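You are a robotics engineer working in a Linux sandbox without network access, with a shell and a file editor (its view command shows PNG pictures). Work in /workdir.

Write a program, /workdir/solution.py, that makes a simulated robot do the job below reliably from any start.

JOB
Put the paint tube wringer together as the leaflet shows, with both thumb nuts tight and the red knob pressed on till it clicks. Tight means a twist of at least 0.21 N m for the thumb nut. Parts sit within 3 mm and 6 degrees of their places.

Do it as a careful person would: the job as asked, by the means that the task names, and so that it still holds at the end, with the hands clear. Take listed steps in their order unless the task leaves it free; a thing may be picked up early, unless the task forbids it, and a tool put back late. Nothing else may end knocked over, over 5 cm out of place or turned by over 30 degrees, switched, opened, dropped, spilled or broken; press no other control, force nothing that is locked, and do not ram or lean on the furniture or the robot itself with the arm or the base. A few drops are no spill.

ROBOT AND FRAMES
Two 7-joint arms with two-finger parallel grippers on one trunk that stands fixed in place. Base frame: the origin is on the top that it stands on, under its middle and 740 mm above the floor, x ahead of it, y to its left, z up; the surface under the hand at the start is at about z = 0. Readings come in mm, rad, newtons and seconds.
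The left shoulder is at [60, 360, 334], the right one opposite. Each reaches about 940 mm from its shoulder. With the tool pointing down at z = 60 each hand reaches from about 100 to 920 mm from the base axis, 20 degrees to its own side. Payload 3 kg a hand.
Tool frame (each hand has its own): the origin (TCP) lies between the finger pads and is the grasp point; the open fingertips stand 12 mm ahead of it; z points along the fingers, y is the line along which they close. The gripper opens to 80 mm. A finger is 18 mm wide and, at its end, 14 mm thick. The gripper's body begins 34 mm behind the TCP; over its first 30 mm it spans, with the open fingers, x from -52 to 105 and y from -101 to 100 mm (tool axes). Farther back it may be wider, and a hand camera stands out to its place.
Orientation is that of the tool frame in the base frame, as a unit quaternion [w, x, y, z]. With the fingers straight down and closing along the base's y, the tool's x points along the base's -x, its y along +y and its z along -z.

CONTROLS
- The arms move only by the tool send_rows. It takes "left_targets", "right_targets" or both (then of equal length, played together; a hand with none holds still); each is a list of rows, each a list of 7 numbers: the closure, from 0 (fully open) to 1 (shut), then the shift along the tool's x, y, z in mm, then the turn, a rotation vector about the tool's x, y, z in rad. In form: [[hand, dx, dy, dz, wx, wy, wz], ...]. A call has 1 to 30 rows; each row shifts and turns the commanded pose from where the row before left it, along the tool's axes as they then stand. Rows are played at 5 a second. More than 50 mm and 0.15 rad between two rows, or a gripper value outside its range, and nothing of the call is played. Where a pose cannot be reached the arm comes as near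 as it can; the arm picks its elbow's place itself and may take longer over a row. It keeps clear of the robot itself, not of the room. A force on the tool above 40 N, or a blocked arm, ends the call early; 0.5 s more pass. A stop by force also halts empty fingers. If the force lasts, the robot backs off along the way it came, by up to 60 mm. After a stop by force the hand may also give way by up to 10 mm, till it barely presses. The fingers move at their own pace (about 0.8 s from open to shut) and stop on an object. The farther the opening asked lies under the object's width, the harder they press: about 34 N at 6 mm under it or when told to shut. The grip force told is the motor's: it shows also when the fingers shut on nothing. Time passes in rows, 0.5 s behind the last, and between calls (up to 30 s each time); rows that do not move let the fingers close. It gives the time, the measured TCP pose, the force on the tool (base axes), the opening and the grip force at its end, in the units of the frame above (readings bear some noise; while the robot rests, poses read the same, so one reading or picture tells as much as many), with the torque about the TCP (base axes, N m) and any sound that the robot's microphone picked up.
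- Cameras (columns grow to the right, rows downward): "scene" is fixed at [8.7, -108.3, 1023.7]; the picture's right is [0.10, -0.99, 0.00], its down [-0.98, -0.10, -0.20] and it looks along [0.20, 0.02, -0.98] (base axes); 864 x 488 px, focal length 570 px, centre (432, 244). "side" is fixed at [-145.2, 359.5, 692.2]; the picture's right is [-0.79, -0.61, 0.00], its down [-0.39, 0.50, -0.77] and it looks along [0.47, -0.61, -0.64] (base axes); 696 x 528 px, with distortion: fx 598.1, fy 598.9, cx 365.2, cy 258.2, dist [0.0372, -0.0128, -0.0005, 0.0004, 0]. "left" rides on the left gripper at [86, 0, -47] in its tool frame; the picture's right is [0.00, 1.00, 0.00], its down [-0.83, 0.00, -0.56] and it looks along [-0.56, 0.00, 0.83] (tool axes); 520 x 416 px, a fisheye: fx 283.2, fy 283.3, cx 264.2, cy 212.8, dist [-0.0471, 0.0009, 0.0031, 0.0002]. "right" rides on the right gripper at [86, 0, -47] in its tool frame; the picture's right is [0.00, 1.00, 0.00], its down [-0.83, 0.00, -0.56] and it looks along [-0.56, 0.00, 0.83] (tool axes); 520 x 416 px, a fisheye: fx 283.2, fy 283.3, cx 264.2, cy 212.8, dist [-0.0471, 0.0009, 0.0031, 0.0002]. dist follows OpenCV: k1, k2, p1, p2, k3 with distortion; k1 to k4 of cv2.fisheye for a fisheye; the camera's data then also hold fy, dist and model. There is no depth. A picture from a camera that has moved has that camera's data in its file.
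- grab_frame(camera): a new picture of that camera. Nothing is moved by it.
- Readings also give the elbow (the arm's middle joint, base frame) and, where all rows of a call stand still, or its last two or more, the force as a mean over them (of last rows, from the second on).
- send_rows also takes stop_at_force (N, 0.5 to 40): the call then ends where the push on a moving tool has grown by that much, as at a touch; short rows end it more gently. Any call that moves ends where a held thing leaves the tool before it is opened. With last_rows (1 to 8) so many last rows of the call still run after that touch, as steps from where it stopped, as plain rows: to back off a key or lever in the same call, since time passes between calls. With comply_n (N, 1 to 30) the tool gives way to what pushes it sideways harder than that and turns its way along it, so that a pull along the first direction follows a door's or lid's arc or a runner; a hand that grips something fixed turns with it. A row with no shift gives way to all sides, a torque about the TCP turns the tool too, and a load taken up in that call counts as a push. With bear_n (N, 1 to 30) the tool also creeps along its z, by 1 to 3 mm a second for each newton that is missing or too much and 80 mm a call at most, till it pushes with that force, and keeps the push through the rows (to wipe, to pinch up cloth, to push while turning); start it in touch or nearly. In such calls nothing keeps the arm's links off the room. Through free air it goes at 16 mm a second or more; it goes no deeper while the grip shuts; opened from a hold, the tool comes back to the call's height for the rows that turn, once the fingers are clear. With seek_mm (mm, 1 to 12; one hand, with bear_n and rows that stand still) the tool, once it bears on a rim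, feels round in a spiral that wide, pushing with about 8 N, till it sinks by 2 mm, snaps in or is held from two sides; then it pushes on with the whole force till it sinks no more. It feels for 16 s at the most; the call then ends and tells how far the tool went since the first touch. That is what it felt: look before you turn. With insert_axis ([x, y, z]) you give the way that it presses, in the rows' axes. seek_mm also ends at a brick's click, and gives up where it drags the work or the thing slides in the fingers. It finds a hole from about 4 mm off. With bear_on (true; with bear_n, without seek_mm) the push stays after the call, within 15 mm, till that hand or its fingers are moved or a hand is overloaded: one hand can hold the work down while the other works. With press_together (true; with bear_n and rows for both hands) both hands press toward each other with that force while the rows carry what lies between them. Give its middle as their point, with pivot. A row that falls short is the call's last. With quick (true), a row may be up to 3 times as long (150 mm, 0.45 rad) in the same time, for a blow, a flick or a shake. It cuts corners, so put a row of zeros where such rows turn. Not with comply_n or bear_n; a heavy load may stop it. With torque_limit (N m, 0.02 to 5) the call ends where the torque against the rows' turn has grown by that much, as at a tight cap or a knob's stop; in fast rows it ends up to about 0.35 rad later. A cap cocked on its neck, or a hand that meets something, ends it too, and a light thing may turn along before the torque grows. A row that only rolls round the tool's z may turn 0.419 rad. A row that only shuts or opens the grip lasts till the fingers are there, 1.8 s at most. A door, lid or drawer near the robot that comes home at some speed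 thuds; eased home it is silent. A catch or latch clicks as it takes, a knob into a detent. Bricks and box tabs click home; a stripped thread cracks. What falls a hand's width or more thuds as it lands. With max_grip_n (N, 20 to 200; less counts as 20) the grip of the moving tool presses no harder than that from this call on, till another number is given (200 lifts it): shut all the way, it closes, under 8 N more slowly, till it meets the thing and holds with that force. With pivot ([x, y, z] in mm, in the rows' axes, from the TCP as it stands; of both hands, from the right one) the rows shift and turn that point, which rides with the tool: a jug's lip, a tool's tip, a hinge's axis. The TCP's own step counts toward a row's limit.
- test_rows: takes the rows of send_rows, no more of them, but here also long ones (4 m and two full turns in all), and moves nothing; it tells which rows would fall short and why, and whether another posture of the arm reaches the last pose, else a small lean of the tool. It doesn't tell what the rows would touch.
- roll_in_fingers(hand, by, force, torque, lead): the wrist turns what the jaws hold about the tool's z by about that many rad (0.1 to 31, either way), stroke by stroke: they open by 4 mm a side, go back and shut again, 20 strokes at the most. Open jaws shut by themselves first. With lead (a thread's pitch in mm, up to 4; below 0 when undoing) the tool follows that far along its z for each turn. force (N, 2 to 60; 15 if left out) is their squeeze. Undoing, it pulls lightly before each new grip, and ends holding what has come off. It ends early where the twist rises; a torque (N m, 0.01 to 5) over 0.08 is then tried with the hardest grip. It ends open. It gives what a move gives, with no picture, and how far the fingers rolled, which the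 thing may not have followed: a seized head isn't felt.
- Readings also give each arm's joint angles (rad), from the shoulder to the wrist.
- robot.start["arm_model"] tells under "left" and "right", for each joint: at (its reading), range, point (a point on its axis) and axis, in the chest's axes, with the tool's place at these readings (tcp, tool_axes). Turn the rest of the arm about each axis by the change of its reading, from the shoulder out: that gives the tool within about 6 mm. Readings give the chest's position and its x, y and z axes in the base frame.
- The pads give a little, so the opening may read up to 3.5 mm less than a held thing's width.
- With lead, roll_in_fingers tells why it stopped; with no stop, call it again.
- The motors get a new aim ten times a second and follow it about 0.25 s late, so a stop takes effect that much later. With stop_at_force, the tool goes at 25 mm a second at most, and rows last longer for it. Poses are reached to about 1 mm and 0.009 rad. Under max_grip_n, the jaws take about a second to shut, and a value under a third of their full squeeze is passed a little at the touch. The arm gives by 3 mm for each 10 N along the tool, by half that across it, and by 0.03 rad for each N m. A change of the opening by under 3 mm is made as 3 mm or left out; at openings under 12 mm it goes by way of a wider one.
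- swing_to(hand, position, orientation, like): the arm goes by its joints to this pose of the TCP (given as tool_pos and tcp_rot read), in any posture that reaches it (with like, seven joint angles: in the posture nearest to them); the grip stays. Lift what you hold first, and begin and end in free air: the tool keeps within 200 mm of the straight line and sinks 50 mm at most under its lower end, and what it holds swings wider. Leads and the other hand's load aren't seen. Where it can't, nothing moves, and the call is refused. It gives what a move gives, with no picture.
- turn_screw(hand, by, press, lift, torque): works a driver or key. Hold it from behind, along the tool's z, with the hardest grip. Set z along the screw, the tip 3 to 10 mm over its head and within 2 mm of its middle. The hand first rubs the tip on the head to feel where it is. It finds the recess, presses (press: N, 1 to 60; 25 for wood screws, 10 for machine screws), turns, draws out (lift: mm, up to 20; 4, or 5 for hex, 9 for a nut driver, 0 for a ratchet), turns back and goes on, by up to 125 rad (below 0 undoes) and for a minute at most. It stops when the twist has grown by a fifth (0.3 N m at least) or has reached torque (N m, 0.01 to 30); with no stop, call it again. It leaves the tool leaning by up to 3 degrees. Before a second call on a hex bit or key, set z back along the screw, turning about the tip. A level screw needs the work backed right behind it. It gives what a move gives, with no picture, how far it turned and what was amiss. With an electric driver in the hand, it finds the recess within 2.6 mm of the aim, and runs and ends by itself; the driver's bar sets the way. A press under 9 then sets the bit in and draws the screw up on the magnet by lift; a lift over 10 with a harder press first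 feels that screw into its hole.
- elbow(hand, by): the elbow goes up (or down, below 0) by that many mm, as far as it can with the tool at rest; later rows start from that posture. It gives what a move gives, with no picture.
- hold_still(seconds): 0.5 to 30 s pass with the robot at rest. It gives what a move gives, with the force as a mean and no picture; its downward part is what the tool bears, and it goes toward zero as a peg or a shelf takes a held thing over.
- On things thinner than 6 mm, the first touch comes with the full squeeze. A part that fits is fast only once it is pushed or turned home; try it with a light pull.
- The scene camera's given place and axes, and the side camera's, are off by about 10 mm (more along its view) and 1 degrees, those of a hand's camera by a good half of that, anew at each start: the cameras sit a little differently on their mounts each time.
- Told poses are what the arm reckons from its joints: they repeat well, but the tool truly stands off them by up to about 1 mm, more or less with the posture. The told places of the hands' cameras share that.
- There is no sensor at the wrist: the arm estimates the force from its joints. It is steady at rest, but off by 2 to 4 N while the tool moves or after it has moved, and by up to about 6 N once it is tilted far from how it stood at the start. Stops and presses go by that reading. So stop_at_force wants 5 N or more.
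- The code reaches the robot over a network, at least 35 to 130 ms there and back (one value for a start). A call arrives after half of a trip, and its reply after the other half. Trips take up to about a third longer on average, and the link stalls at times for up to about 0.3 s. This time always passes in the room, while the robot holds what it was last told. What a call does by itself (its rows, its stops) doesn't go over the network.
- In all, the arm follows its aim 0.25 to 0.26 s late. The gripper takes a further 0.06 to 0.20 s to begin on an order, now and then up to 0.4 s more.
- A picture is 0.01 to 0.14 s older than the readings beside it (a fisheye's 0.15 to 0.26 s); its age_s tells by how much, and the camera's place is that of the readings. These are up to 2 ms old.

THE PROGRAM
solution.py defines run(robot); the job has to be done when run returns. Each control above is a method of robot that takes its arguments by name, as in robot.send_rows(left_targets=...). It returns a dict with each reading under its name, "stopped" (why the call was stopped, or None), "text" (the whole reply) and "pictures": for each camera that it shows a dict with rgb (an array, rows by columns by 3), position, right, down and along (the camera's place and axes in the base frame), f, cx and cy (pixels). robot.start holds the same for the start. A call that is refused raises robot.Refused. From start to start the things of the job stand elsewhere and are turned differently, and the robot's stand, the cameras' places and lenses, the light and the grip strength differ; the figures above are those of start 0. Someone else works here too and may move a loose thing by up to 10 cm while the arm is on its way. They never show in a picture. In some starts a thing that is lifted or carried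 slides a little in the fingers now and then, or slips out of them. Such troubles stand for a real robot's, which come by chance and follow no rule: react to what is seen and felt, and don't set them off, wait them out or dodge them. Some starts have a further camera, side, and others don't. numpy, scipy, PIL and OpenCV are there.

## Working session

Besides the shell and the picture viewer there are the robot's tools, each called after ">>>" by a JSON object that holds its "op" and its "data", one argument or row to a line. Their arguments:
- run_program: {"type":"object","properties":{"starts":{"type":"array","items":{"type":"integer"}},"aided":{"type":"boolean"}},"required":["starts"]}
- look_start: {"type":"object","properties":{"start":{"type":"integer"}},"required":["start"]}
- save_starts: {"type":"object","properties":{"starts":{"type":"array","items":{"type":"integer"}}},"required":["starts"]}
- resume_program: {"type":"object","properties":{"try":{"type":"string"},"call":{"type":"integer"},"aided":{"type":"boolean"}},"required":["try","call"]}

Start 0 reads:
clock: 0.0
left_tool_pos: [614.6, -12.1, 319.2]
left_tcp_rot: [0.0, 0.0, 1.0, 0.0]
left_wrist_force: [0.0, 0.0, 0.0]
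left_moment: [0.0, 0.0, 0.0]
left_gripper_width: 80.1
left_finger_force: 0.0
left_joint angles: [0.515, 0.38, 0.091, 1.585, -0.037, 1.178, 0.614]
left_elbow: [225.1, 258.1, 597.0]
right_tool_pos: [373.0, -478.3, 336.4]
right_tcp_rot: [-0.001, 0.0, 1.0, 0.0]
right_wrist_force: [0.0, 0.0, 0.0]
right_moment: [0.0, 0.0, 0.0]
right_gripper_width: 80.1
right_finger_force: 0.0
right_joint angles: [-0.36, -0.686, -0.003, 2.693, -0.002, 1.136, -0.36]
right_elbow: [-68.0, -311.9, 631.0]
chest position: [0.0, -0.1, 334.0]
chest axes: [[1.0, 0.0004, 0.0], [-0.0004, 1.0, 0.0], [0.0, 0.0, 1.0]]
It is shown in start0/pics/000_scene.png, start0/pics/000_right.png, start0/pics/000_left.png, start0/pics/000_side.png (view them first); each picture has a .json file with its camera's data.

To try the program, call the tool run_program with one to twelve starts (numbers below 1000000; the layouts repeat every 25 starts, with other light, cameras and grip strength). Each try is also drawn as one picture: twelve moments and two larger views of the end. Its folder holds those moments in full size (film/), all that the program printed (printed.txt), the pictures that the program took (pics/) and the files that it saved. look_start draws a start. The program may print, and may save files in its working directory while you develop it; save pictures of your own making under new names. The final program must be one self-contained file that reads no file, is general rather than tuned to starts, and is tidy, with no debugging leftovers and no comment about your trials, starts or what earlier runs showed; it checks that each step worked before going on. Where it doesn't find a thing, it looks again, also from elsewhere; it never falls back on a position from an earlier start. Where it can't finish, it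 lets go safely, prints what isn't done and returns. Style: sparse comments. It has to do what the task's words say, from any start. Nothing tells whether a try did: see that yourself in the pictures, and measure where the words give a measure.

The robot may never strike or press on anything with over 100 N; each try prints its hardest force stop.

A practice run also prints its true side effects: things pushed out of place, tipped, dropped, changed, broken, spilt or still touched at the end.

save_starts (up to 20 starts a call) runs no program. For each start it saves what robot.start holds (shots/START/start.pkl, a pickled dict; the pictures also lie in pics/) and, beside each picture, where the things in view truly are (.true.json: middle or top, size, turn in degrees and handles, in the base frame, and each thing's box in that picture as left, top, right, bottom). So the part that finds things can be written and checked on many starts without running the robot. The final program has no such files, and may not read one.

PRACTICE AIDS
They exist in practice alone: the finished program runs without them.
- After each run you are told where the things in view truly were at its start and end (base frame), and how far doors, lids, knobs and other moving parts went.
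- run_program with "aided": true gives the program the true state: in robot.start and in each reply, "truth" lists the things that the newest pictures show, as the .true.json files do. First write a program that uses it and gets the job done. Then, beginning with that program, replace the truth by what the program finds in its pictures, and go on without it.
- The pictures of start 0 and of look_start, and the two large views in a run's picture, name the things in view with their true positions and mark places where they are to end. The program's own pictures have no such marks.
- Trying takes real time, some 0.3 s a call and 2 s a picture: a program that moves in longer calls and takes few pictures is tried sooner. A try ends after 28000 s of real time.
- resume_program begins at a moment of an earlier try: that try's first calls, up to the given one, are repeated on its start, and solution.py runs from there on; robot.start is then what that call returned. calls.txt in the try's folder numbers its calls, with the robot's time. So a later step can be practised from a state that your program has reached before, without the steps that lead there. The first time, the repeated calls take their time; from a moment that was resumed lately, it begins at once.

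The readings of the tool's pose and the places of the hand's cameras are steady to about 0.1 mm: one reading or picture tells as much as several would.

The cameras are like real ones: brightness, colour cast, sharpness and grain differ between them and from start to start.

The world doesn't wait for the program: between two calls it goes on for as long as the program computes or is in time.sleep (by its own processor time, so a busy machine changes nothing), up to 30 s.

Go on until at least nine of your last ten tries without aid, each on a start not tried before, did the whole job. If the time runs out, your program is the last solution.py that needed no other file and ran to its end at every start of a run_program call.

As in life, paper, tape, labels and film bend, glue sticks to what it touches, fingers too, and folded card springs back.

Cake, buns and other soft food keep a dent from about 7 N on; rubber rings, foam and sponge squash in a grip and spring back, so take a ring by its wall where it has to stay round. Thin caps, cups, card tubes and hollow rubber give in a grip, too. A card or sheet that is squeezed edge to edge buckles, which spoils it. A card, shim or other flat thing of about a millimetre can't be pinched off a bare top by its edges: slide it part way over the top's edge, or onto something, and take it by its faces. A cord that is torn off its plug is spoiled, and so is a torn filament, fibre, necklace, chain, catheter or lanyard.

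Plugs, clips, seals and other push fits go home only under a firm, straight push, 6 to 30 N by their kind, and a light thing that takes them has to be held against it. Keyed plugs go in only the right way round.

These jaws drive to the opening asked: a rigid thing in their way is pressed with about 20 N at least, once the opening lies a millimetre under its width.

```bash
cd /workdir; ls -laR . | head -50; cat start0/pics/*.json; nproc; free -g; python3 -c "import cv2, scipy, numpy; print(cv2.__version__, scipy.__version__, numpy.__version__)"; pip list 2>/dev/null
```

```text
.:
total 16
drwxr-xr-x  4 agent agent 4096 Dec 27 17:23 .
drwxr-xr-x 22 root  root  4096 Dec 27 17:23 ..
drwxr-xr-x  2 agent agent 4096 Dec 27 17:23 pics
drwxr-xr-x  3 agent agent 4096 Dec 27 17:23 start0

./pics:
total 8
drwxr-xr-x 2 agent agent 4096 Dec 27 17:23 .
drwxr-xr-x 4 agent agent 4096 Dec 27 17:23 ..

./start0:
total 12
drwxr-xr-x 3 agent agent 4096 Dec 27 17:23 .
drwxr-xr-x 4 agent agent 4096 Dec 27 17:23 ..
drwxr-xr-x 2 agent agent 4096 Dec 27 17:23 pics

./start0/pics:
total 1776
drwxr-xr-x 2 agent agent   4096 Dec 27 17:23 .
drwxr-xr-x 3 agent agent   4096 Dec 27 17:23 ..
-rw-r--r-- 1 agent agent    265 Jan  1  1970 000_left.json
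-rw-r--r-- 1 agent agent 305854 Jan  1  1970 000_left.png
-rw-r--r-- 1 agent agent    266 Jan  1  1970 000_right.json
-rw-r--r-- 1 agent agent 316335 Jan  1  1970 000_right.png
-rw-r--r-- 1 agent agent    193 Jan  1  1970 000_scene.json
-rw-r--r-- 1 agent agent 627065 Jan  1  1970 000_scene.png
-rw-r--r-- 1 agent agent    274 Jan  1  1970 000_side.json
-rw-r--r-- 1 agent agent 534866 Jan  1  1970 000_side.png
{"position": [528.2, -11.6, 367.0], "right": [-0.001, 1.0, -0.0005], "down": [0.826, 0.001, 0.5637], "along": [0.5637, 0.0002, -0.826], "f": 283.2, "cx": 264.2, "cy": 212.8, "fy": 283.3, "dist": [-0.0471, 0.0009, 0.0031, 0.0002], "model": "fisheye", "age_s": 0.212}{"position": [286.4, -478.7, 384.0], "right": [-0.0006, 1.0, 0.0], "down": [0.8268, 0.0006, 0.5625], "along": [0.5625, 0.0004, -0.8268], "f": 283.2, "cx": 264.2, "cy": 212.8, "fy": 283.3, "dist": [-0.0471, 0.0009, 0.0031, 0.0002], "model": "fisheye", "age_s": 0.219}{"position": [8.7, -108.3, 1023.7], "right": [0.104, -0.9946, 0.0], "down": [-0.9752, -0.102, -0.1964], "along": [0.1953, 0.0204, -0.9805], "f": 569.5, "cx": 432.0, "cy": 244.0, "age_s": 0.092}{"position": [-145.2, 359.5, 692.2], "right": [-0.7897, -0.6135, 0.0], "down": [-0.3907, 0.5029, -0.771], "along": [0.473, -0.6089, -0.6368], "f": 598.1, "cx": 365.2, "cy": 258.2, "fy": 598.9, "dist": [0.0372, -0.0128, -0.0005, 0.0004, 0], "model": "radial", "age_s": 0.062}2
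               total        used        free      shared  buff/cache   available
Mem:               3           0           3           0           0           3
Swap:              0           0           0
4.12.0 1.16.1 2.3.5
```

View /workdir/start0/pics/000_scene.png

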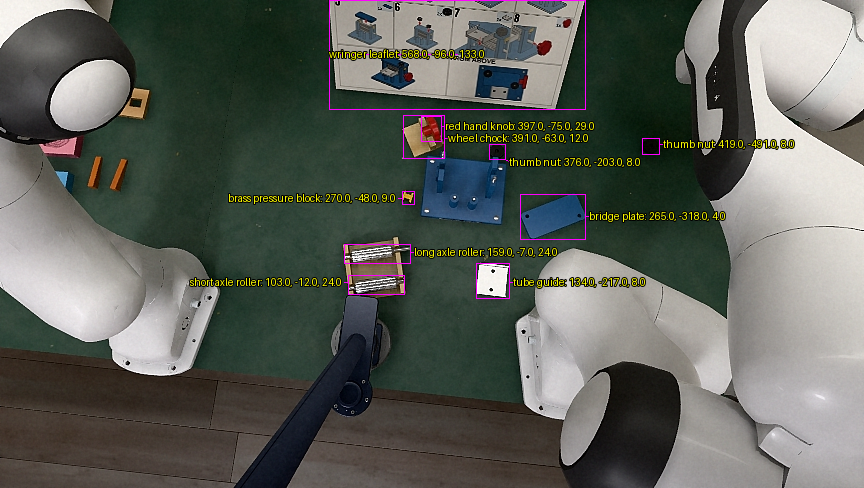

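View /workdir/start0/pics/000_right.png

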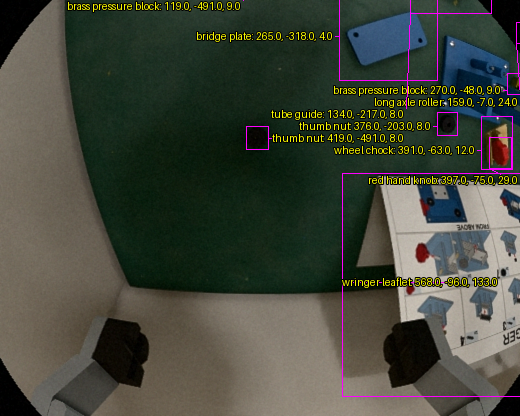

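View /workdir/start0/pics/000_left.png

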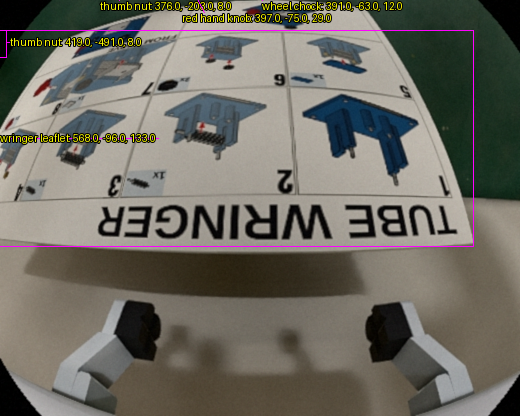

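View /workdir/start0/pics/000_side.png

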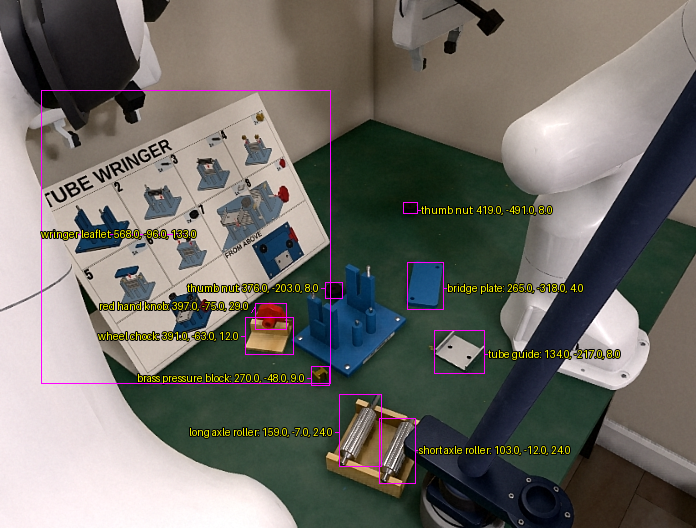

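>>> {"op": "save_starts", "data": {
  "starts": [0,1,2,3,4,5,6,7,8,9,10,11,12]
}}

```text
shots/0: start.pkl, pics/000_scene.true.json, pics/000_right.true.json, pics/000_left.true.json, pics/000_side.true.json
shots/1: start.pkl, pics/000_scene.true.json, pics/000_right.true.json, pics/000_left.true.json, pics/000_side.true.json
shots/2: start.pkl, pics/000_scene.true.json, pics/000_right.true.json, pics/000_left.true.json, pics/000_side.true.json
shots/3: start.pkl, pics/000_scene.true.json, pics/000_right.true.json, pics/000_left.true.json, pics/000_side.true.json
shots/4: start.pkl, pics/000_scene.true.json, pics/000_right.true.json, pics/000_left.true.json, pics/000_side.true.json
shots/5: start.pkl, pics/000_scene.true.json, pics/000_right.true.json, pics/000_left.true.json, pics/000_side.true.json
shots/6: start.pkl, pics/000_scene.true.json, pics/000_right.true.json, pics/000_left.true.json, pics/000_side.true.json
shots/7: start.pkl, pics/000_scene.true.json, pics/000_right.true.json, pics/000_left.true.json, pics/000_side.true.json
shots/8: start.pkl, pics/000_scene.true.json, pics/000_right.true.json, pics/000_left.true.json, pics/000_side.true.json
shots/9: start.pkl, pics/000_scene.true.json, pics/000_right.true.json, pics/000_left.true.json, pics/000_side.true.json
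shots/10: start.pkl, pics/000_scene.true.json, pics/000_right.true.json, pics/000_left.true.json, pics/000_side.true.json
shots/11: start.pkl, pics/000_scene.true.json, pics/000_right.true.json, pics/000_left.true.json, pics/000_side.true.json
shots/12: start.pkl, pics/000_scene.true.json, pics/000_right.true.json, pics/000_left.true.json, pics/000_side.true.json
```

```bash
cd /workdir; ls -R shots/0 shots/1; cat shots/0/pics/000_scene.true.json; echo; cat shots/0/pics/000_right.true.json; python3 -c "
import pickle
d=pickle.load(open('shots/0/start.pkl','rb'))
for k,v in d.items():
    if k=='pictures':
        for c,p in v.items(): print(c,{a:(b if a!='rgb' else b.shape) for a,b in p.items()})
    else: print(k,repr(v))
"
```

```text
shots/0:
pics
start.pkl

shots/0/pics:
000_left.json
000_left.png
000_left.true.json
000_right.json
000_right.png
000_right.true.json
000_scene.json
000_scene.png
000_scene.true.json
000_side.json
000_side.png
000_side.true.json

shots/1:
pics
start.pkl

shots/1/pics:
000_left.json
000_left.png
000_left.true.json
000_right.json
000_right.png
000_right.true.json
000_scene.json
000_scene.png
000_scene.true.json
000_side.json
000_side.png
000_side.true.json
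{"time_s": 0.0, "things": [{"name": "long axle roller", "centre": [159.0, -7.0, 24.0], "size": [24.0, 24.0, 118.0], "yaw": 14.0, "tilt": 90, "foot_top_z": [10.0, 38.0], "box": [344, 244, 410, 263]}, {"name": "short axle roller", "centre": [103.0, -12.0, 24.0], "size": [24.0, 24.0, 99.0], "yaw": 14.0, "tilt": 90, "foot_top_z": [10.0, 38.0], "box": [348, 275, 404, 294]}, {"name": "brass pressure block", "centre": [270.0, -48.0, 9.0], "size": [17.0, 18.0, 18.0], "yaw": -101.0, "tilt": 0, "foot_top_z": [0.0, 18.0], "box": [402, 191, 414, 204]}, {"name": "brass pressure block", "centre": [119.0, -491.0, 9.0], "size": [17.0, 18.0, 18.0], "yaw": -95.0, "tilt": 0, "foot_top_z": [0.0, 18.0]}, {"name": "bridge plate", "centre": [265.0, -318.0, 4.0], "size": [112.0, 52.0, 8.0], "yaw": -62.0, "tilt": 0, "foot_top_z": [0.0, 8.0], "box": [520, 194, 585, 239]}, {"name": "tube guide", "centre": [134.0, -217.0, 8.0], "size": [56.0, 52.0, 16.0], "yaw": 179.0, "tilt": 0, "foot_top_z": [0.0, 16.0], "box": [476, 263, 509, 298]}, {"name": "thumb nut", "centre": [376.0, -203.0, 8.0], "size": [29.0, 29.0, 15.0], "yaw": 109.0, "tilt": 0, "foot_top_z": [0.0, 15.0], "box": [489, 144, 505, 159]}, {"name": "thumb nut", "centre": [419.0, -491.0, 8.0], "size": [29.0, 29.0, 15.0], "yaw": -48.0, "tilt": 0, "foot_top_z": [0.0, 15.0], "box": [642, 138, 659, 154]}, {"name": "red hand knob", "centre": [397.0, -75.0, 29.0], "size": [48.0, 48.0, 26.0], "yaw": 119.0, "tilt": 90, "foot_top_z": [5.0, 53.0], "box": [421, 116, 441, 141]}, {"name": "wringer leaflet", "centre": [568.0, -96.0, 133.0], "size": [420.0, 193.0, 265.0], "yaw": -89.0, "tilt": 0, "foot_top_z": [0.0, 265.0], "box": [329, 0, 585, 109]}, {"name": "wheel chock", "centre": [391.0, -63.0, 12.0], "size": [60.0, 60.0, 24.0], "yaw": -61.0, "tilt": 0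, "foot_top_z": [0.0, 24.0], "box": [403, 115, 444, 158]}]}
{"time_s": 0.0, "things": [{"name": "long axle roller", "centre": [159.0, -7.0, 24.0], "size": [24.0, 24.0, 118.0], "yaw": 14.0, "tilt": 90, "foot_top_z": [10.0, 38.0], "box": [516, 22, 535, 43]}, {"name": "short axle roller", "centre": [103.0, -12.0, 24.0], "size": [24.0, 24.0, 99.0], "yaw": 14.0, "tilt": 90, "foot_top_z": [10.0, 38.0]}, {"name": "brass pressure block", "centre": [270.0, -48.0, 9.0], "size": [17.0, 18.0, 18.0], "yaw": -101.0, "tilt": 0, "foot_top_z": [0.0, 18.0], "box": [507, 73, 526, 94]}, {"name": "brass pressure block", "centre": [119.0, -491.0, 9.0], "size": [17.0, 18.0, 18.0], "yaw": -95.0, "tilt": 0, "foot_top_z": [0.0, 18.0], "box": [247, -80, 263, -65]}, {"name": "bridge plate", "centre": [265.0, -318.0, 4.0], "size": [112.0, 52.0, 8.0], "yaw": -62.0, "tilt": 0, "foot_top_z": [0.0, 8.0], "box": [339, -4, 437, 80]}, {"name": "tube guide", "centre": [134.0, -217.0, 8.0], "size": [56.0, 52.0, 16.0], "yaw": 179.0, "tilt": 0, "foot_top_z": [0.0, 16.0], "box": [410, -57, 491, 13]}, {"name": "thumb nut", "centre": [376.0, -203.0, 8.0], "size": [29.0, 29.0, 15.0], "yaw": 109.0, "tilt": 0, "foot_top_z": [0.0, 15.0], "box": [437, 112, 457, 135]}, {"name": "thumb nut", "centre": [419.0, -491.0, 8.0], "size": [29.0, 29.0, 15.0], "yaw": -48.0, "tilt": 0, "foot_top_z": [0.0, 15.0], "box": [246, 126, 268, 149]}, {"name": "red hand knob", "centre": [397.0, -75.0, 29.0], "size": [48.0, 48.0, 26.0], "yaw": 119.0, "tilt": 90, "foot_top_z": [5.0, 53.0], "box": [489, 137, 511, 168]}, {"name": "wringer leaflet", "centre": [568.0, -96.0, 133.0], "size": [420.0, 193.0, 265.0], "yaw": -89.0, "tilt": 0, "foot_top_z": [0.0, 265.0], "box": [342, 173, 568, 396]}, {"name": "wheel chock", "centre": [391.0, -63.0, 12.0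], "size": [60.0, 60.0, 24.0], "yaw": -61.0, "tilt": 0, "foot_top_z": [0.0, 24.0], "box": [481, 116, 512, 169]}]}stopped None
text 'clock: 0.0\nleft_tool_pos: [614.6, -12.1, 319.2]\nleft_tcp_rot: [0.0, 0.0, 1.0, 0.0]\nleft_wrist_force: [0.0, 0.0, 0.0]\nleft_moment: [0.0, 0.0, 0.0]\nleft_gripper_width: 80.1\nleft_finger_force: 0.0\nleft_joint angles: [0.515, 0.38, 0.091, 1.585, -0.037, 1.178, 0.614]\nleft_elbow: [225.1, 258.1, 597.0]\nright_tool_pos: [373.0, -478.3, 336.4]\nright_tcp_rot: [-0.001, 0.0, 1.0, 0.0]\nright_wrist_force: [0.0, 0.0, 0.0]\nright_moment: [0.0, 0.0, 0.0]\nright_gripper_width: 80.1\nright_finger_force: 0.0\nright_joint angles: [-0.36, -0.686, -0.003, 2.693, -0.002, 1.136, -0.36]\nright_elbow: [-68.0, -311.9, 631.0]\nchest position: [0.0, -0.1, 334.0]\nchest axes: [[1.0, 0.0004, 0.0], [-0.0004, 1.0, 0.0], [0.0, 0.0, 1.0]]'
clock 0.0
left_tool_pos [614.6, -12.1, 319.2]
left_tcp_rot [0.0, 0.0, 1.0, 0.0]
left_wrist_force [0.0, 0.0, 0.0]
left_moment [0.0, 0.0, 0.0]
left_gripper_width 80.1
left_finger_force 0.0
left_joint angles [0.515, 0.38, 0.091, 1.585, -0.037, 1.178, 0.614]
left_elbow [225.1, 258.1, 597.0]
right_tool_pos [373.0, -478.3, 336.4]
right_tcp_rot [-0.001, 0.0, 1.0, 0.0]
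right_wrist_force [0.0, 0.0, 0.0]
right_moment [0.0, 0.0, 0.0]
right_gripper_width 80.1
right_finger_force 0.0
right_joint angles [-0.36, -0.686, -0.003, 2.693, -0.002, 1.136, -0.36]
right_elbow [-68.0, -311.9, 631.0]
chest position [0.0, -0.1, 334.0]
chest axes [[1.0, 0.0004, 0.0], [-0.0004, 1.0, 0.0], [0.0, 0.0, 1.0]]
scene {'position': array([   8.7, -108.3, 1023.7]), 'right': array([ 0.104 , -0.9946,  0.    ]), 'down': array([-0.9752, -0.102 , -0.1964]), 'along': array([ 0.1953,  0.0204, -0.9805]), 'f': 569.5, 'cx': 432.0, 'cy': 244.0, 'age_s': 0.092, 'rgb': (488, 864, 3)}
right {'position': array([ 286.4, -478.7,  384. ]), 'right': array([-6.e-04,  1.e+00,  0.e+00]), 'down': array([8.268e-01, 6.000e-04, 5.625e-01]), 'along': array([ 5.625e-01,  4.000e-04, -8.268e-01]), 'f': 283.2, 'cx': 264.2, 'cy': 212.8, 'fy': 283.3, 'dist': array([-0.0471,  0.0009,  0.0031,  0.0002]), 'model': 'fisheye', 'age_s': 0.219, 'rgb': (416, 520, 3)}
left {'position': array([528.2, -11.6, 367. ]), 'right': array([-1.e-03,  1.e+00, -5.e-04]), 'down': array([0.826 , 0.001 , 0.5637]), 'along': array([ 5.637e-01,  2.000e-04, -8.260e-01]), 'f': 283.2, 'cx': 264.2, 'cy': 212.8, 'fy': 283.3, 'dist': array([-0.0471,  0.0009,  0.0031,  0.0002]), 'model': 'fisheye', 'age_s': 0.212, 'rgb': (416, 520, 3)}
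side {'position': array([-145.2,  359.5,  692.2]), 'right': array([-0.7897, -0.6135,  0.    ]), 'down': array([-0.3907,  0.5029, -0.771 ]), 'along': array([ 0.473 , -0.6089, -0.6368]), 'f': 598.1, 'cx': 365.2, 'cy': 258.2, 'fy': 598.9, 'dist': array([ 0.0372, -0.0128, -0.0005,  0.0004,  0.    ]), 'model': 'radial', 'age_s': 0.062, 'rgb': (528, 696, 3)}
arm_model {'left': {'at': [0.51487, 0.38083, 0.09076, 1.58406, -0.03683, 1.17845, 0.61366], 'range': [[-2.86234, 2.86234], [-1.72788, 1.72788], [-2.86234, 2.86234], [0.10472, 3.03687], [-2.86234, 2.86234], [-0.57596, 3.12414], [-3.64774, 2.07694]], 'point': [[60.0, 360.0, 0.0], [60.0, 360.0, 0.0], [162.2, 302.2, 293.4], [224.9, 258.1, 262.9], [542.6, 38.2, 192.2], [542.6, 38.2, 192.2], [614.6, -12.4, 85.2]], 'axis': [[0.0, 0.0, -1.0], [0.4925, 0.8703, 0.0], [-0.3235, 0.183, -0.9284], [0.5637, 0.8253, -0.0337], [-0.7556, 0.5318, 0.3824], [0.5756, 0.8177, 0.0002], [-0.0001, -0.0002, 1.0]], 'slides': [False, False, False, False, False, False, False], 'tcp': [614.6, -12.4, -14.8], 'tool_axes': [[-1.0, -0.0003, -0.0001], [-0.0003, 1.0, 0.0002], [0.0001, 0.0002, -1.0]]}, 'right': {'at': [-0.35867, -0.68609, -0.00349, 2.69234, -0.00227, 1.13638, -0.36024], 'range': [[-2.86234, 2.86234], [-1.72788, 1.72788], [-2.86234, 2.86234], [0.10472, 3.03687], [-2.86234, 2.86234], [-0.57596, 3.12414], [-3.64774, 2.07694]], 'point': [[60.0, -360.0, 0.0], [60.0, -360.0, 0.0], [-127.5, -289.7, 244.5], [-67.8, -312.4, 296.8], [290.5, -447.6, 209.6], [290.5, -447.6, 209.6], [372.7, -478.6, 102.5]], 'axis': [[0.0, 0.0, 1.0], [0.3511, 0.9364, 0.0], [-0.5932, 0.2224, 0.7737], [0.3536, 0.9354, 0.0022], [0.8484, -0.3197, -0.4219], [0.3527, 0.9357, 0.0002], [-0.0009, 0.0006, -1.0]], 'slides': [False, False, False, False, False, False, False], 'tcp': [372.6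, -478.5, 2.5], 'tool_axes': [[-1.0, 0.0002, 0.0009], [0.0002, 1.0, 0.0006], [-0.0009, 0.0006, -1.0]]}}
```

>>> {"op": "save_starts", "data": {
  "starts": [13,14,15,16,17,18,19,20,21,22,23,24]
}}

```text
shots/13: start.pkl, pics/000_scene.true.json, pics/000_right.true.json, pics/000_left.true.json, pics/000_side.true.json
shots/14: start.pkl, pics/000_scene.true.json, pics/000_right.true.json, pics/000_left.true.json, pics/000_side.true.json
shots/15: start.pkl, pics/000_scene.true.json, pics/000_right.true.json, pics/000_left.true.json, pics/000_side.true.json
shots/16: start.pkl, pics/000_scene.true.json, pics/000_right.true.json, pics/000_left.true.json, pics/000_side.true.json
shots/17: start.pkl, pics/000_scene.true.json, pics/000_right.true.json, pics/000_left.true.json, pics/000_side.true.json
shots/18: start.pkl, pics/000_scene.true.json, pics/000_right.true.json, pics/000_left.true.json, pics/000_side.true.json
shots/19: start.pkl, pics/000_scene.true.json, pics/000_right.true.json, pics/000_left.true.json, pics/000_side.true.json
shots/20: start.pkl, pics/000_scene.true.json, pics/000_right.true.json, pics/000_left.true.json, pics/000_side.true.json
shots/21: start.pkl, pics/000_scene.true.json, pics/000_right.true.json, pics/000_left.true.json, pics/000_side.true.json
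shots/22: start.pkl, pics/000_scene.true.json, pics/000_right.true.json, pics/000_left.true.json, pics/000_side.true.json
shots/23: start.pkl, pics/000_scene.true.json, pics/000_right.true.json, pics/000_left.true.json, pics/000_side.true.json
shots/24: start.pkl, pics/000_scene.true.json, pics/000_right.true.json, pics/000_left.true.json, pics/000_side.true.json
```

```bash
cd /workdir; mkdir -p dev out; cat > dev/list.py <<'E'
import json,glob,pickle
for s in range(25):
    d=pickle.load(open(f'shots/{s}/start.pkl','rb'))
    th={}
    for f in glob.glob(f'shots/{s}/pics/*.true.json'):
        for t in json.load(open(f))['things']:
            th[(t['name'],tuple(t['centre']))]=t
    print('==',s,list(d['pictures']),d['left_tool_pos'],d['right_tool_pos'],d['chest position'], d['arm_model']['left']['point'][0], d['pictures']['scene']['position'],d['pictures']['scene']['rgb'].shape, d['pictures']['left']['rgb'].shape)
    for k in sorted(th):
        t=th[k]; print('   ',t['name'],t['centre'],t['size'],t['yaw'],t['tilt'])
E
python3 dev/list.py | head -150
python3 - <<'E'
from PIL import Image
for g in range(0,25,6):
    W=Image.new('RGB',(864*2,488*3))
    for i,s in enumerate(range(g,min(25,g+6))):
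        im=Image.open(f'/workdir/shots/{s}/pics/000_scene.png')
        W.paste(im,((i%2)*864,(i//2)*488))
    W.save(f'/workdir/out/scenes{g}.png')
E
```

```text
== 0 ['scene', 'right', 'left', 'side'] [614.6, -12.1, 319.2] [373.0, -478.3, 336.4] [0.0, -0.1, 334.0] [60.0, 360.0, 0.0] [   8.7 -108.3 1023.7] (488, 864, 3) (416, 520, 3)
    brass pressure block [119.0, -491.0, 9.0] [17.0, 18.0, 18.0] -95.0 0
    brass pressure block [270.0, -48.0, 9.0] [17.0, 18.0, 18.0] -101.0 0
    bridge plate [265.0, -318.0, 4.0] [112.0, 52.0, 8.0] -62.0 0
    long axle roller [159.0, -7.0, 24.0] [24.0, 24.0, 118.0] 14.0 90
    red hand knob [397.0, -75.0, 29.0] [48.0, 48.0, 26.0] 119.0 90
    short axle roller [103.0, -12.0, 24.0] [24.0, 24.0, 99.0] 14.0 90
    thumb nut [376.0, -203.0, 8.0] [29.0, 29.0, 15.0] 109.0 0
    thumb nut [419.0, -491.0, 8.0] [29.0, 29.0, 15.0] -48.0 0
    tube guide [134.0, -217.0, 8.0] [56.0, 52.0, 16.0] 179.0 0
    wheel chock [391.0, -63.0, 12.0] [60.0, 60.0, 24.0] -61.0 0
    wringer leaflet [568.0, -96.0, 133.0] [420.0, 193.0, 265.0] -89.0 0
== 1 ['scene', 'right', 'left', 'side'] [556.1, -65.7, 336.5] [358.8, -383.6, 370.5] [-0.1, 0.1, 334.2] [60.0, 360.0, 0.0] [-100.1  -42.7  882.9] (488, 864, 3) (416, 520, 3)
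    brass pressure block [93.0, -689.0, 9.0] [17.0, 18.0, 18.0] -177.0 0
    brass pressure block [215.0, -384.0, 9.0] [17.0, 18.0, 18.0] -29.0 0
    bridge plate [329.0, -513.0, 4.0] [112.0, 52.0, 8.0] -106.0 0
    long axle roller [238.0, -165.0, 24.0] [24.0, 24.0, 118.0] -22.0 90
    red hand knob [375.0, -161.0, 29.0] [48.0, 48.0, 26.0] 127.0 90
    short axle roller [189.0, -136.0, 24.0] [24.0, 24.0, 99.0] -22.0 90
    thumb nut [94.0, -582.0, 8.0] [29.0, 29.0, 15.0] 6.0 0
    thumb nut [368.0, -733.0, 8.0] [29.0, 29.0, 15.0] -132.0 0
    tube guide [496.0, -603.0, 8.0] [56.0, 52.0, 16.0] 21.0 0
    wheel chock [367.0, -151.0, 12.0] [60.0, 60.0, 24.0] -53.0 0
    wringer leaflet [584.0, -271.0, 133.0] [420.0, 193.0, 265.0] -91.0 0
== 2 ['scene', 'right', 'left', 'side'] [592.0, -36.9, 355.3] [339.7, -466.3, 336.5] [-0.0, 0.2, 333.9] [60.0, 360.0, 0.0] [ 497.9 -146.9 1063.7] (488, 864, 3) (416, 520, 3)
    brass pressure block [300.0, -489.0, 9.0] [17.0, 18.0, 18.0] -82.0 0
    brass pressure block [300.0, -120.0, 9.0] [17.0, 18.0, 18.0] -53.0 0
    bridge plate [375.0, -446.0, 4.0] [112.0, 52.0, 8.0] -103.0 0
    long axle roller [147.0, -140.0, 24.0] [24.0, 24.0, 118.0] -4.0 90
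    red hand knob [342.0, -42.0, 29.0] [48.0, 48.0, 26.0] 91.0 90
    short axle roller [92.0, -127.0, 24.0] [24.0, 24.0, 99.0] -4.0 90
    thumb nut [257.0, -341.0, 8.0] [29.0, 29.0, 15.0] -86.0 0
    thumb nut [370.0, -285.0, 8.0] [29.0, 29.0, 15.0] -160.0 0
    tube guide [377.0, -605.0, 8.0] [56.0, 52.0, 16.0] -170.0 0
    wheel chock [342.0, -29.0, 12.0] [60.0, 60.0, 24.0] -89.0 0
    wringer leaflet [546.0, -292.0, 133.0] [420.0, 193.0, 265.0] -85.0 0
== 3 ['scene', 'right', 'left', 'side'] [573.1, -103.7, 361.3] [432.2, -542.5, 296.2] [0.1, -0.2, 334.1] [60.0, 360.0, 0.0] [ 102.  -161.  1425.2] (488, 864, 3) (416, 520, 3)
    brass pressure block [126.0, -226.0, 9.0] [17.0, 18.0, 18.0] 28.0 0
    brass pressure block [191.0, -490.0, 9.0] [17.0, 18.0, 18.0] -132.0 0
    bridge plate [334.0, -407.0, 4.0] [112.0, 52.0, 8.0] -100.0 0
    long axle roller [265.0, -81.0, 24.0] [24.0, 24.0, 118.0] 13.0 90
    red hand knob [374.0, -51.0, 29.0] [48.0, 48.0, 26.0] 96.0 90
    short axle roller [208.0, -84.0, 24.0] [24.0, 24.0, 99.0] 13.0 90
    thumb nut [362.0, -671.0, 8.0] [29.0, 29.0, 15.0] -37.0 0
    thumb nut [454.0, -533.0, 8.0] [29.0, 29.0, 15.0] -48.0 0
    tube guide [398.0, -283.0, 8.0] [56.0, 52.0, 16.0] 71.0 0
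    wheel chock [373.0, -38.0, 12.0] [60.0, 60.0, 24.0] -84.0 0
    wringer leaflet [572.0, -220.0, 133.0] [420.0, 193.0, 265.0] -82.0 0
== 4 ['scene', 'right', 'left', 'side'] [481.2, -61.8, 390.2] [69.2, -779.6, 344.0] [-0.0, -0.1, 333.8] [60.0, 360.0, 0.0] [-103.4  -42.3  880.3] (488, 864, 3) (416, 520, 3)
    brass pressure block [49.0, -524.0, 9.0] [17.0, 18.0, 18.0] -97.0 0
    brass pressure block [391.0, -554.0, 9.0] [17.0, 18.0, 18.0] 71.0 0
    bridge plate [245.0, -569.0, 4.0] [112.0, 52.0, 8.0] -128.0 0
    long axle roller [196.0, -173.0, 24.0] [24.0, 24.0, 118.0] 33.0 90
    red hand knob [403.0, -140.0, 29.0] [48.0, 48.0, 26.0] 81.0 90
    short axle roller [144.0, -196.0, 24.0] [24.0, 24.0, 99.0] 33.0 90
    thumb nut [82.0, -634.0, 8.0] [29.0, 29.0, 15.0] 104.0 0
    thumb nut [219.0, -699.0, 8.0] [29.0, 29.0, 15.0] 62.0 0
    tube guide [75.0, -760.0, 8.0] [56.0, 52.0, 16.0] -52.0 0
    wheel chock [405.0, -127.0, 12.0] [60.0, 60.0, 24.0] -99.0 0
== 5 ['scene', 'right', 'left', 'side'] [484.4, -24.9, 311.7] [440.2, -525.3, 334.6] [-0.1, 0.1, 334.0] [60.0, 360.0, 0.0] [  25.1  -95.5 1022. ] (488, 864, 3) (416, 520, 3)
    brass pressure block [289.0, -156.0, 9.0] [17.0, 18.0, 18.0] 51.0 0
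    brass pressure block [305.0, -661.0, 9.0] [17.0, 18.0, 18.0] 64.0 0
    bridge plate [249.0, -398.0, 4.0] [112.0, 52.0, 8.0] -66.0 0
    long axle roller [167.0, -148.0, 24.0] [24.0, 24.0, 118.0] 1.0 90
    red hand knob [341.0, -25.0, 29.0] [48.0, 48.0, 26.0] 63.0 90
    short axle roller [111.0, -139.0, 24.0] [24.0, 24.0, 99.0] 1.0 90
    thumb nut [330.0, -539.0, 8.0] [29.0, 29.0, 15.0] 169.0 0
    thumb nut [358.0, -339.0, 8.0] [29.0, 29.0, 15.0] 123.0 0
    tube guide [213.0, -538.0, 8.0] [56.0, 52.0, 16.0] 113.0 0
    wheel chock [346.0, -13.0, 12.0] [60.0, 60.0, 24.0] -117.0 0
    wringer leaflet [557.0, -312.0, 133.0] [420.0, 193.0, 265.0] -94.0 0
== 6 ['scene', 'right', 'left', 'side'] [554.6, -76.0, 291.6] [370.6, -511.6, 388.1] [0.1, -0.0, 334.0] [60.0, 360.0, 0.0] [ 144.9 -614.2 1061.3] (488, 864, 3) (416, 520, 3)
    brass pressure block [278.0, -471.0, 9.0] [17.0, 18.0, 18.0] -88.0 0
    brass pressure block [363.0, -263.0, 9.0] [17.0, 18.0, 18.0] 167.0 0
    bridge plate [206.0, -557.0, 4.0] [112.0, 52.0, 8.0] -80.0 0
    long axle roller [206.0, -208.0, 24.0] [24.0, 24.0, 118.0] 22.0 90
    red hand knob [356.0, -133.0, 29.0] [48.0, 48.0, 26.0] 125.0 90
    short axle roller [151.0, -221.0, 24.0] [24.0, 24.0, 99.0] 22.0 90
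    thumb nut [191.0, -408.0, 8.0] [29.0, 29.0, 15.0] 143.0 0
    thumb nut [202.0, -715.0, 8.0] [29.0, 29.0, 15.0] -100.0 0
    tube guide [339.0, -646.0, 8.0] [56.0, 52.0, 16.0] 135.0 0
    wheel chock [349.0, -123.0, 12.0] [60.0, 60.0, 24.0] -55.0 0
    wringer leaflet [537.0, -313.0, 133.0] [420.0, 193.0, 265.0] -90.0 0
== 7 ['scene', 'right', 'left', 'side'] [570.9, -21.2, 330.0] [449.5, -499.0, 313.9] [-0.1, 0.0, 334.1] [60.0, 360.0, 0.0] [  20.   -48.6 1062.3] (488, 864, 3) (416, 520, 3)
    brass pressure block [221.0, -207.0, 9.0] [17.0, 18.0, 18.0] 10.0 0
    brass pressure block [354.0, -60.0, 9.0] [17.0, 18.0, 18.0] 73.0 0
    bridge plate [342.0, -291.0, 4.0] [112.0, 52.0, 8.0] -105.0 0
    long axle roller [180.0, 63.0, 24.0] [24.0, 24.0, 118.0] 29.0 90
    red hand knob [281.0, -29.0, 29.0] [48.0, 48.0, 26.0] 99.0 90
    short axle roller [127.0, 44.0, 24.0] [24.0, 24.0, 99.0] 29.0 90
    thumb nut [42.0, -243.0, 8.0] [29.0, 29.0, 15.0] -106.0 0
    thumb nut [291.0, -545.0, 8.0] [29.0, 29.0, 15.0] -30.0 0
    tube guide [215.0, -265.0, 8.0] [56.0, 52.0, 16.0] 9.0 0
    wheel chock [279.0, -17.0, 12.0] [60.0, 60.0, 24.0] -81.0 0
    wringer leaflet [541.0, -69.0, 133.0] [420.0, 193.0, 265.0] -98.0 0
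== 8 ['scene', 'right', 'left', 'side'] [539.8, -108.7, 297.4] [400.8, -493.3, 353.7] [-0.1, -0.1, 334.0] [60.0, 360.0, 0.0] [  75.3 -130.1 1012.1] (488, 864, 3) (416, 520, 3)
    brass pressure block [247.0, -372.0, 9.0] [17.0, 18.0, 18.0] -83.0 0
    brass pressure block [247.0, -157.0, 9.0] [17.0, 18.0, 18.0] -2.0 0
    bridge plate [210.0, -471.0, 4.0] [112.0, 52.0, 8.0] -96.0 0
    long axle roller [241.0, -11.0, 24.0] [24.0, 24.0, 118.0] 30.0 90
    red hand knob [362.0, -133.0, 29.0] [48.0, 48.0, 26.0] 100.0 90
    roller cradle [212.0, -17.0, 14.0] [98.0, 100.0, 27.0] -60.0 0
    short axle roller [188.0, -32.0, 24.0] [24.0, 24.0, 99.0] 30.0 90
    thumb nut [142.0, -223.0, 8.0] [29.0, 29.0, 15.0] -171.0 0
    thumb nut [199.0, -648.0, 8.0] [29.0, 29.0, 15.0] 152.0 0
    tube guide [401.0, -280.0, 8.0] [56.0, 52.0, 16.0] 178.0 0
    wheel chock [360.0, -120.0, 12.0] [60.0, 60.0, 24.0] -80.0 0
    wringer leaflet [588.0, -313.0, 133.0] [420.0, 193.0, 265.0] -87.0 0
== 9 ['scene', 'right', 'left', 'side'] [479.3, -74.8, 378.8] [326.3, -437.4, 356.9] [-0.2, 0.1, 334.1] [60.0, 360.0, 0.0] [  11.5 -220.7 1066.5] (488, 864, 3) (416, 520, 3)
    brass pressure block [174.0, -261.0, 9.0] [17.0, 18.0, 18.0] -116.0 0
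    brass pressure block [387.0, -635.0, 9.0] [17.0, 18.0, 18.0] 130.0 0
    bridge plate [335.0, -523.0, 4.0] [112.0, 52.0, 8.0] -115.0 0
    long axle roller [196.0, -128.0, 24.0] [24.0, 24.0, 118.0] 22.0 90
    red hand knob [406.0, -157.0, 29.0] [48.0, 48.0, 26.0] 76.0 90
    short axle roller [141.0, -141.0, 24.0] [24.0, 24.0, 99.0] 22.0 90
    thumb nut [213.0, -395.0, 8.0] [29.0, 29.0, 15.0] 62.0 0
    thumb nut [254.0, -520.0, 8.0] [29.0, 29.0, 15.0] -11.0 0
    tube guide [301.0, -713.0, 8.0] [56.0, 52.0, 16.0] 63.0 0
    wheel chock [409.0, -145.0, 12.0] [60.0, 60.0, 24.0] -104.0 0
    wringer leaflet [574.0, -347.0, 133.0] [420.0, 193.0, 265.0] -87.0 0
== 10 ['scene', 'right', 'left', 'side'] [605.2, -3.2, 336.9] [424.6, -552.0, 324.5] [0.1, 0.0, 333.9] [60.0, 360.0, 0.0] [  53.   -80.5 1060.4] (488, 864, 3) (416, 520, 3)
    brass pressure block [328.0, -341.0, 9.0] [17.0, 18.0, 18.0] -156.0 0
    brass pressure block [418.0, -176.0, 9.0] [17.0, 18.0, 18.0] -140.0 0
    bridge plate [281.0, -483.0, 4.0] [112.0, 52.0, 8.0] -73.0 0
    long axle roller [184.0, -133.0, 24.0] [24.0, 24.0, 118.0] -35.0 90
    red hand knob [376.0, -26.0, 29.0] [48.0, 48.0, 26.0] 109.0 90
    short axle roller [144.0, -93.0, 24.0] [24.0, 24.0, 99.0] -35.0 90
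    thumb nut [192.0, -397.0, 8.0] [29.0, 29.0, 15.0] -138.0 0
    thumb nut [233.0, -338.0, 8.0] [29.0, 29.0, 15.0] 89.0 0
    tube guide [321.0, -618.0, 8.0] [56.0, 52.0, 16.0] 12.0 0
    wheel chock [371.0, -14.0, 12.0] [60.0, 60.0, 24.0] -71.0 0
    wringer leaflet [597.0, -260.0, 133.0] [420.0, 193.0, 265.0] -96.0 0
== 11 ['scene', 'right', 'left', 'side'] [608.7, -14.7, 299.9] [68.8, -779.6, 385.0] [0.3, 0.1, 334.3] [60.0, 360.0, 0.0] [ 414.5 -407.4 1161.3] (488, 864, 3) (416, 520, 3)
    brass pressure block [211.0, -495.0, 9.0] [17.0, 18.0, 18.0] -59.0 0
    brass pressure block [378.0, -438.0, 9.0] [17.0, 18.0, 18.0] -65.0 0
    bridge plate [305.0, -631.0, 4.0] [112.0, 52.0, 8.0] -116.0 0
    long axle roller [223.0, -188.0, 24.0] [24.0, 24.0, 118.0] 10.0 90
    red hand knob [382.0, -251.0, 29.0] [48.0, 48.0, 26.0] 75.0 90
    short axle roller [166.0, -188.0, 24.0] [24.0, 24.0, 99.0] 10.0 90
    thumb nut [147.0, -779.0, 8.0] [29.0, 29.0, 15.0] 88.0 0
    thumb nut [147.0, -616.0, 8.0] [29.0, 29.0, 15.0] -133.0 0
    tube guide [183.0, -394.0, 8.0] [56.0, 52.0, 16.0] 99.0 0
    wheel chock [385.0, -239.0, 12.0] [60.0, 60.0, 24.0] -105.0 0
    wringer leaflet [577.0, -311.0, 133.0] [420.0, 193.0, 265.0] -77.0 0
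== 12 ['scene', 'right', 'left', 'side'] [531.3, -66.2, 375.4] [385.2, -454.7, 377.8] [-0.1, -0.0, 334.0] [60.0, 360.0, 0.0] [ -25.6 -731.9 1081.6] (488, 864, 3) (416, 520, 3)
    brass pressure block [157.0, -613.0, 9.0] [17.0, 18.0, 18.0] -60.0 0
    brass pressure block [173.0, -290.0, 9.0] [17.0, 18.0, 18.0] 152.0 0
    bridge plate [333.0, -563.0, 4.0] [112.0, 52.0, 8.0] -87.0 0
    long axle roller [271.0, -219.0, 24.0] [24.0, 24.0, 118.0] -3.0 90
    red hand knob [263.0, -111.0, 29.0] [48.0, 48.0, 26.0] 82.0 90
```

```bash
cd /workdir; python3 dev/list.py | tail -n +151 | sed 's/\.0\b//g; s/\[[0-9]*, [0-9]*, [0-9]*\] \(-\?[0-9]*\) \([0-9]*\)$/\1/' | awk '/^==/{printf "\n%s\n",$0;next}{printf "%s;",$0}' | sed 's/   */ /g; s/brass pressure //g; s/ axle roller//g; s/red hand //g'
```

```text
 short [215, -207, 24] -3; thumb nut [215, -648, 8] -25; thumb nut [252, -806, 8] 164; tube guide [405, -408, 8] -131; wringer leaflet [577, -292, 133] -90;
== 13 ['scene', 'right', 'left', 'side'] [543.3, -4.2, 326.8] [454.9, -514.8, 356.2] [-0, 0.1, 334] [60, 360, 0] [ 209.3 -90.1 1072.3] (488, 864, 3) (416, 520, 3)
 block [186, -213, 9] 155; block [226, -270, 9] -90; bridge plate [250, -427, 4] -91; long [149, -119, 24] -12; knob [370, -17, 29] 101; short [96, -99, 24] -12; thumb nut [171, -268, 8] -46; thumb nut [307, -144, 8] 60; tube guide [238, -588, 8] 63; wheel chock [367, -4, 12] -79; wringer leaflet [541, -160, 133] -84;
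== 14 ['scene', 'right', 'left', 'side'] [583.4, -22, 332.3] [398.9, -570.3, 289.5] [-0.1, 0, 334.2] [60, 360, 0] [ 49.9 -206.9 1022.8] (488, 864, 3) (416, 520, 3)
 block [210, -393, 9] -121; block [386, -154, 9] 172; bridge plate [394, -438, 4] -89; long [231, -30, 24] -3; knob [415, -44, 29] 60; short [176, -17, 24] -3; thumb nut [303, -506, 8] 160; thumb nut [309, -584, 8] 51; tube guide [191, -232, 8] -49; wheel chock [421, -33, 12] -120; wringer leaflet [587, -339, 133] -84;
== 15 ['scene', 'right', 'left', 'side'] [635.7, -62.2, 303.9] [366.9, -563, 305] [-0.2, 0.1, 334] [60, 360, 0] [ 608.6 -482.1 1089.7] (488, 864, 3) (416, 520, 3)
 block [285, -173, 9] -144; block [333, -247, 9] 77; bridge plate [223, -537, 4] -87; long [203, -142, 24] -16; knob [426, -199, 29] 80; short [152, -117, 24] -16; thumb nut [253, -765, 8] -23; thumb nut [408, -472, 8] -20; tube guide [308, -507, 8] -63; wheel chock [428, -186, 12] -100; wringer leaflet [582, -260, 133] -90;
== 16 ['scene', 'right', 'left', 'side'] [573.4, -46.2, 292.6] [457.9, -491.7, 313] [0.1, -0, 334] [60, 360, 0] [112.9 -69.9 990.7] (488, 864, 3) (416, 520, 3)
 block [289, -443, 9] -7; block [292, -253, 9] -139; bridge plate [290, -591, 4] -78; long [266, -135, 24] -11; knob [363, -141, 29] 120; roller cradle [241, -121, 14] -101; short [213, -115, 24] -11; thumb nut [169, -439, 8] 116; thumb nut [380, -483, 8] 132; tube guide [406, -278, 8] -114; wheel chock [356, -129, 12] -60; wringer leaflet [584, -254, 133] -96;
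== 17 ['scene', 'right', 'left', 'side'] [548.5, -6.5, 319.2] [304.4, -445.4, 382.4] [0, -0.3, 333.9] [60, 360, 0] [ 48.5 -12.4 1022.4] (488, 864, 3) (416, 520, 3)
 block [228, -268, 9] 7; block [266, -592, 9] -161; bridge plate [386, -579, 4] -95; long [206, -178, 24] -29; knob [399, -220, 29] 128; short [161, -143, 24] -29; thumb nut [169, -596, 8] 57; thumb nut [171, -464, 8] -62; tube guide [396, -432, 8] -122; wheel chock [391, -210, 12] -52; wringer leaflet [581, -421, 133] -81;
== 18 ['scene', 'right', 'left', 'side'] [511.7, -66.9, 368] [435.7, -472.4, 329.2] [-0, -0, 333.8] [60, 360, 0] [ -74. -389.4 1380.4] (488, 864, 3) (416, 520, 3)
 block [107, -251, 9] 176; block [170, -562, 9] 50; bridge plate [359, -397, 4] -60; long [216, -140, 24] -17; knob [378, -55, 29] 127; short [165, -115, 24] -17; thumb nut [319, -600, 8] -151; thumb nut [332, -549, 8] -174; tube guide [396, -235, 8] 36; wheel chock [370, -45, 12] -53; wringer leaflet [585, -253, 133] -83;
== 19 ['scene', 'right', 'left', 'side'] [516.1, -9.2, 315.7] [389.3, -447.8, 312.8] [0.1, -0.2, 334.3] [60, 360, 0] [ 75.9 -385.5 1164.8] (488, 864, 3) (416, 520, 3)
 block [129, -228, 9] 160; block [305, -443, 9] -149; bridge plate [192, -578, 4] -78; long [238, -126, 24] 11; knob [330, -188, 29] 108; roller cradle [209, -122, 14] -79; short [181, -128, 24] 11; thumb nut [61, -721, 8] -77; thumb nut [334, -587, 8] -77; tube guide [488, -591, 8] 15; wheel chock [326, -176, 12] -72; wringer leaflet [555, -300, 133] -76;
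== 20 ['scene', 'right', 'left', 'side'] [526.4, -92.5, 361.5] [68.7, -779.6, 343] [-0.1, 0, 334] [60, 360, 0] [ 282.1 -339.1 1123.9] (488, 864, 3) (416, 520, 3)
 block [239, -562, 9] -129; block [282, -523, 9] 65; bridge plate [316, -434, 4] -82; long [133, -167, 24] -27; knob [263, -11, 29] 76; short [87, -133, 24] -27; thumb nut [117, -624, 8] -155; thumb nut [160, -561, 8] -29; tube guide [420, -252, 8] -94; wheel chock [266, 2, 12] -104; wringer leaflet [594, -209, 133] -99;
== 21 ['scene', 'right', 'left', 'side'] [561.5, -17, 328.6] [573.1, -360.1, 328.4] [0, -0.1, 334.2] [60, 360, 0] [ 241.8 -679.8 1113.8] (488, 864, 3) (416, 520, 3)
 block [141, -155, 9] 84; block [355, -338, 9] 43; bridge plate [241, -649, 4] -110; long [213, -277, 24] -21; knob [306, -228, 29] 86; short [164, -248, 24] -21; thumb nut [39, -603, 8] 166; thumb nut [331, -384, 8] -4; tube guide [341, -578, 8] 168; wheel chock [307, -215, 12] -94; wringer leaflet [495, -486, 133] -89;
== 22 ['scene', 'right', 'left', 'side'] [554.3, -77, 323.4] [398.6, -473.3, 355.3] [0.1, 0.1, 334] [60, 360, 0] [ 39.7 -186.5 1017.1] (488, 864, 3) (416, 520, 3)
 block [232, -427, 9] 57; block [373, -172, 9] 132; bridge plate [324, -364, 4] -98; long [160, 2, 24] -14; knob [394, -70, 29] 93; short [108, 25, 24] -14; thumb nut [249, -258, 8] -111; thumb nut [408, -424, 8] 165; tube guide [156, -179, 8] -11; wheel chock [393, -57, 12] -87; wringer leaflet [579, -152, 133] -96;
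== 23 ['scene', 'right', 'left', 'side'] [529.8, -12.5, 332] [69, -779.8, 395.6] [-0, 0.2, 334] [60, 360, 0] [ 329.4 -505.2 1131. ] (488, 864, 3) (416, 520, 3)
 block [208, -534, 9] 160; block [253, -659, 9] 178; bridge plate [351, -525, 4] -121; long [242, -111, 24] 13; knob [341, -156, 29] 97; short [185, -114, 24] 13; thumb nut [184, -485, 8] 57; thumb nut [334, -646, 8] 33; tube guide [255, -778, 8] -76; wheel chock [339, -143, 12] -83; wringer leaflet [583, -302, 133] -93;
== 24 ['scene', 'right', 'left', 'side'] [521.4, -6.3, 368] [69.4, -779.7, 394.9] [0, -0.1, 333.9] [60, 360, 0] [-102.4 -38.6 879.2] (488, 864, 3) (416, 520, 3)
 block [386, -486, 9] -167; block [394, -410, 9] 44; bridge plate [326, -502, 4] -84; long [222, -181, 24] -18; knob [361, -200, 29] 81; short [172, -154, 24] -18; thumb nut [188, -646, 8] 79; thumb nut [233, -716, 8] 50; tube guide [192, -536, 8] -96; wheel chock [363, -187, 12] -99; wringer leaflet [552, -266, 133] -91;
```

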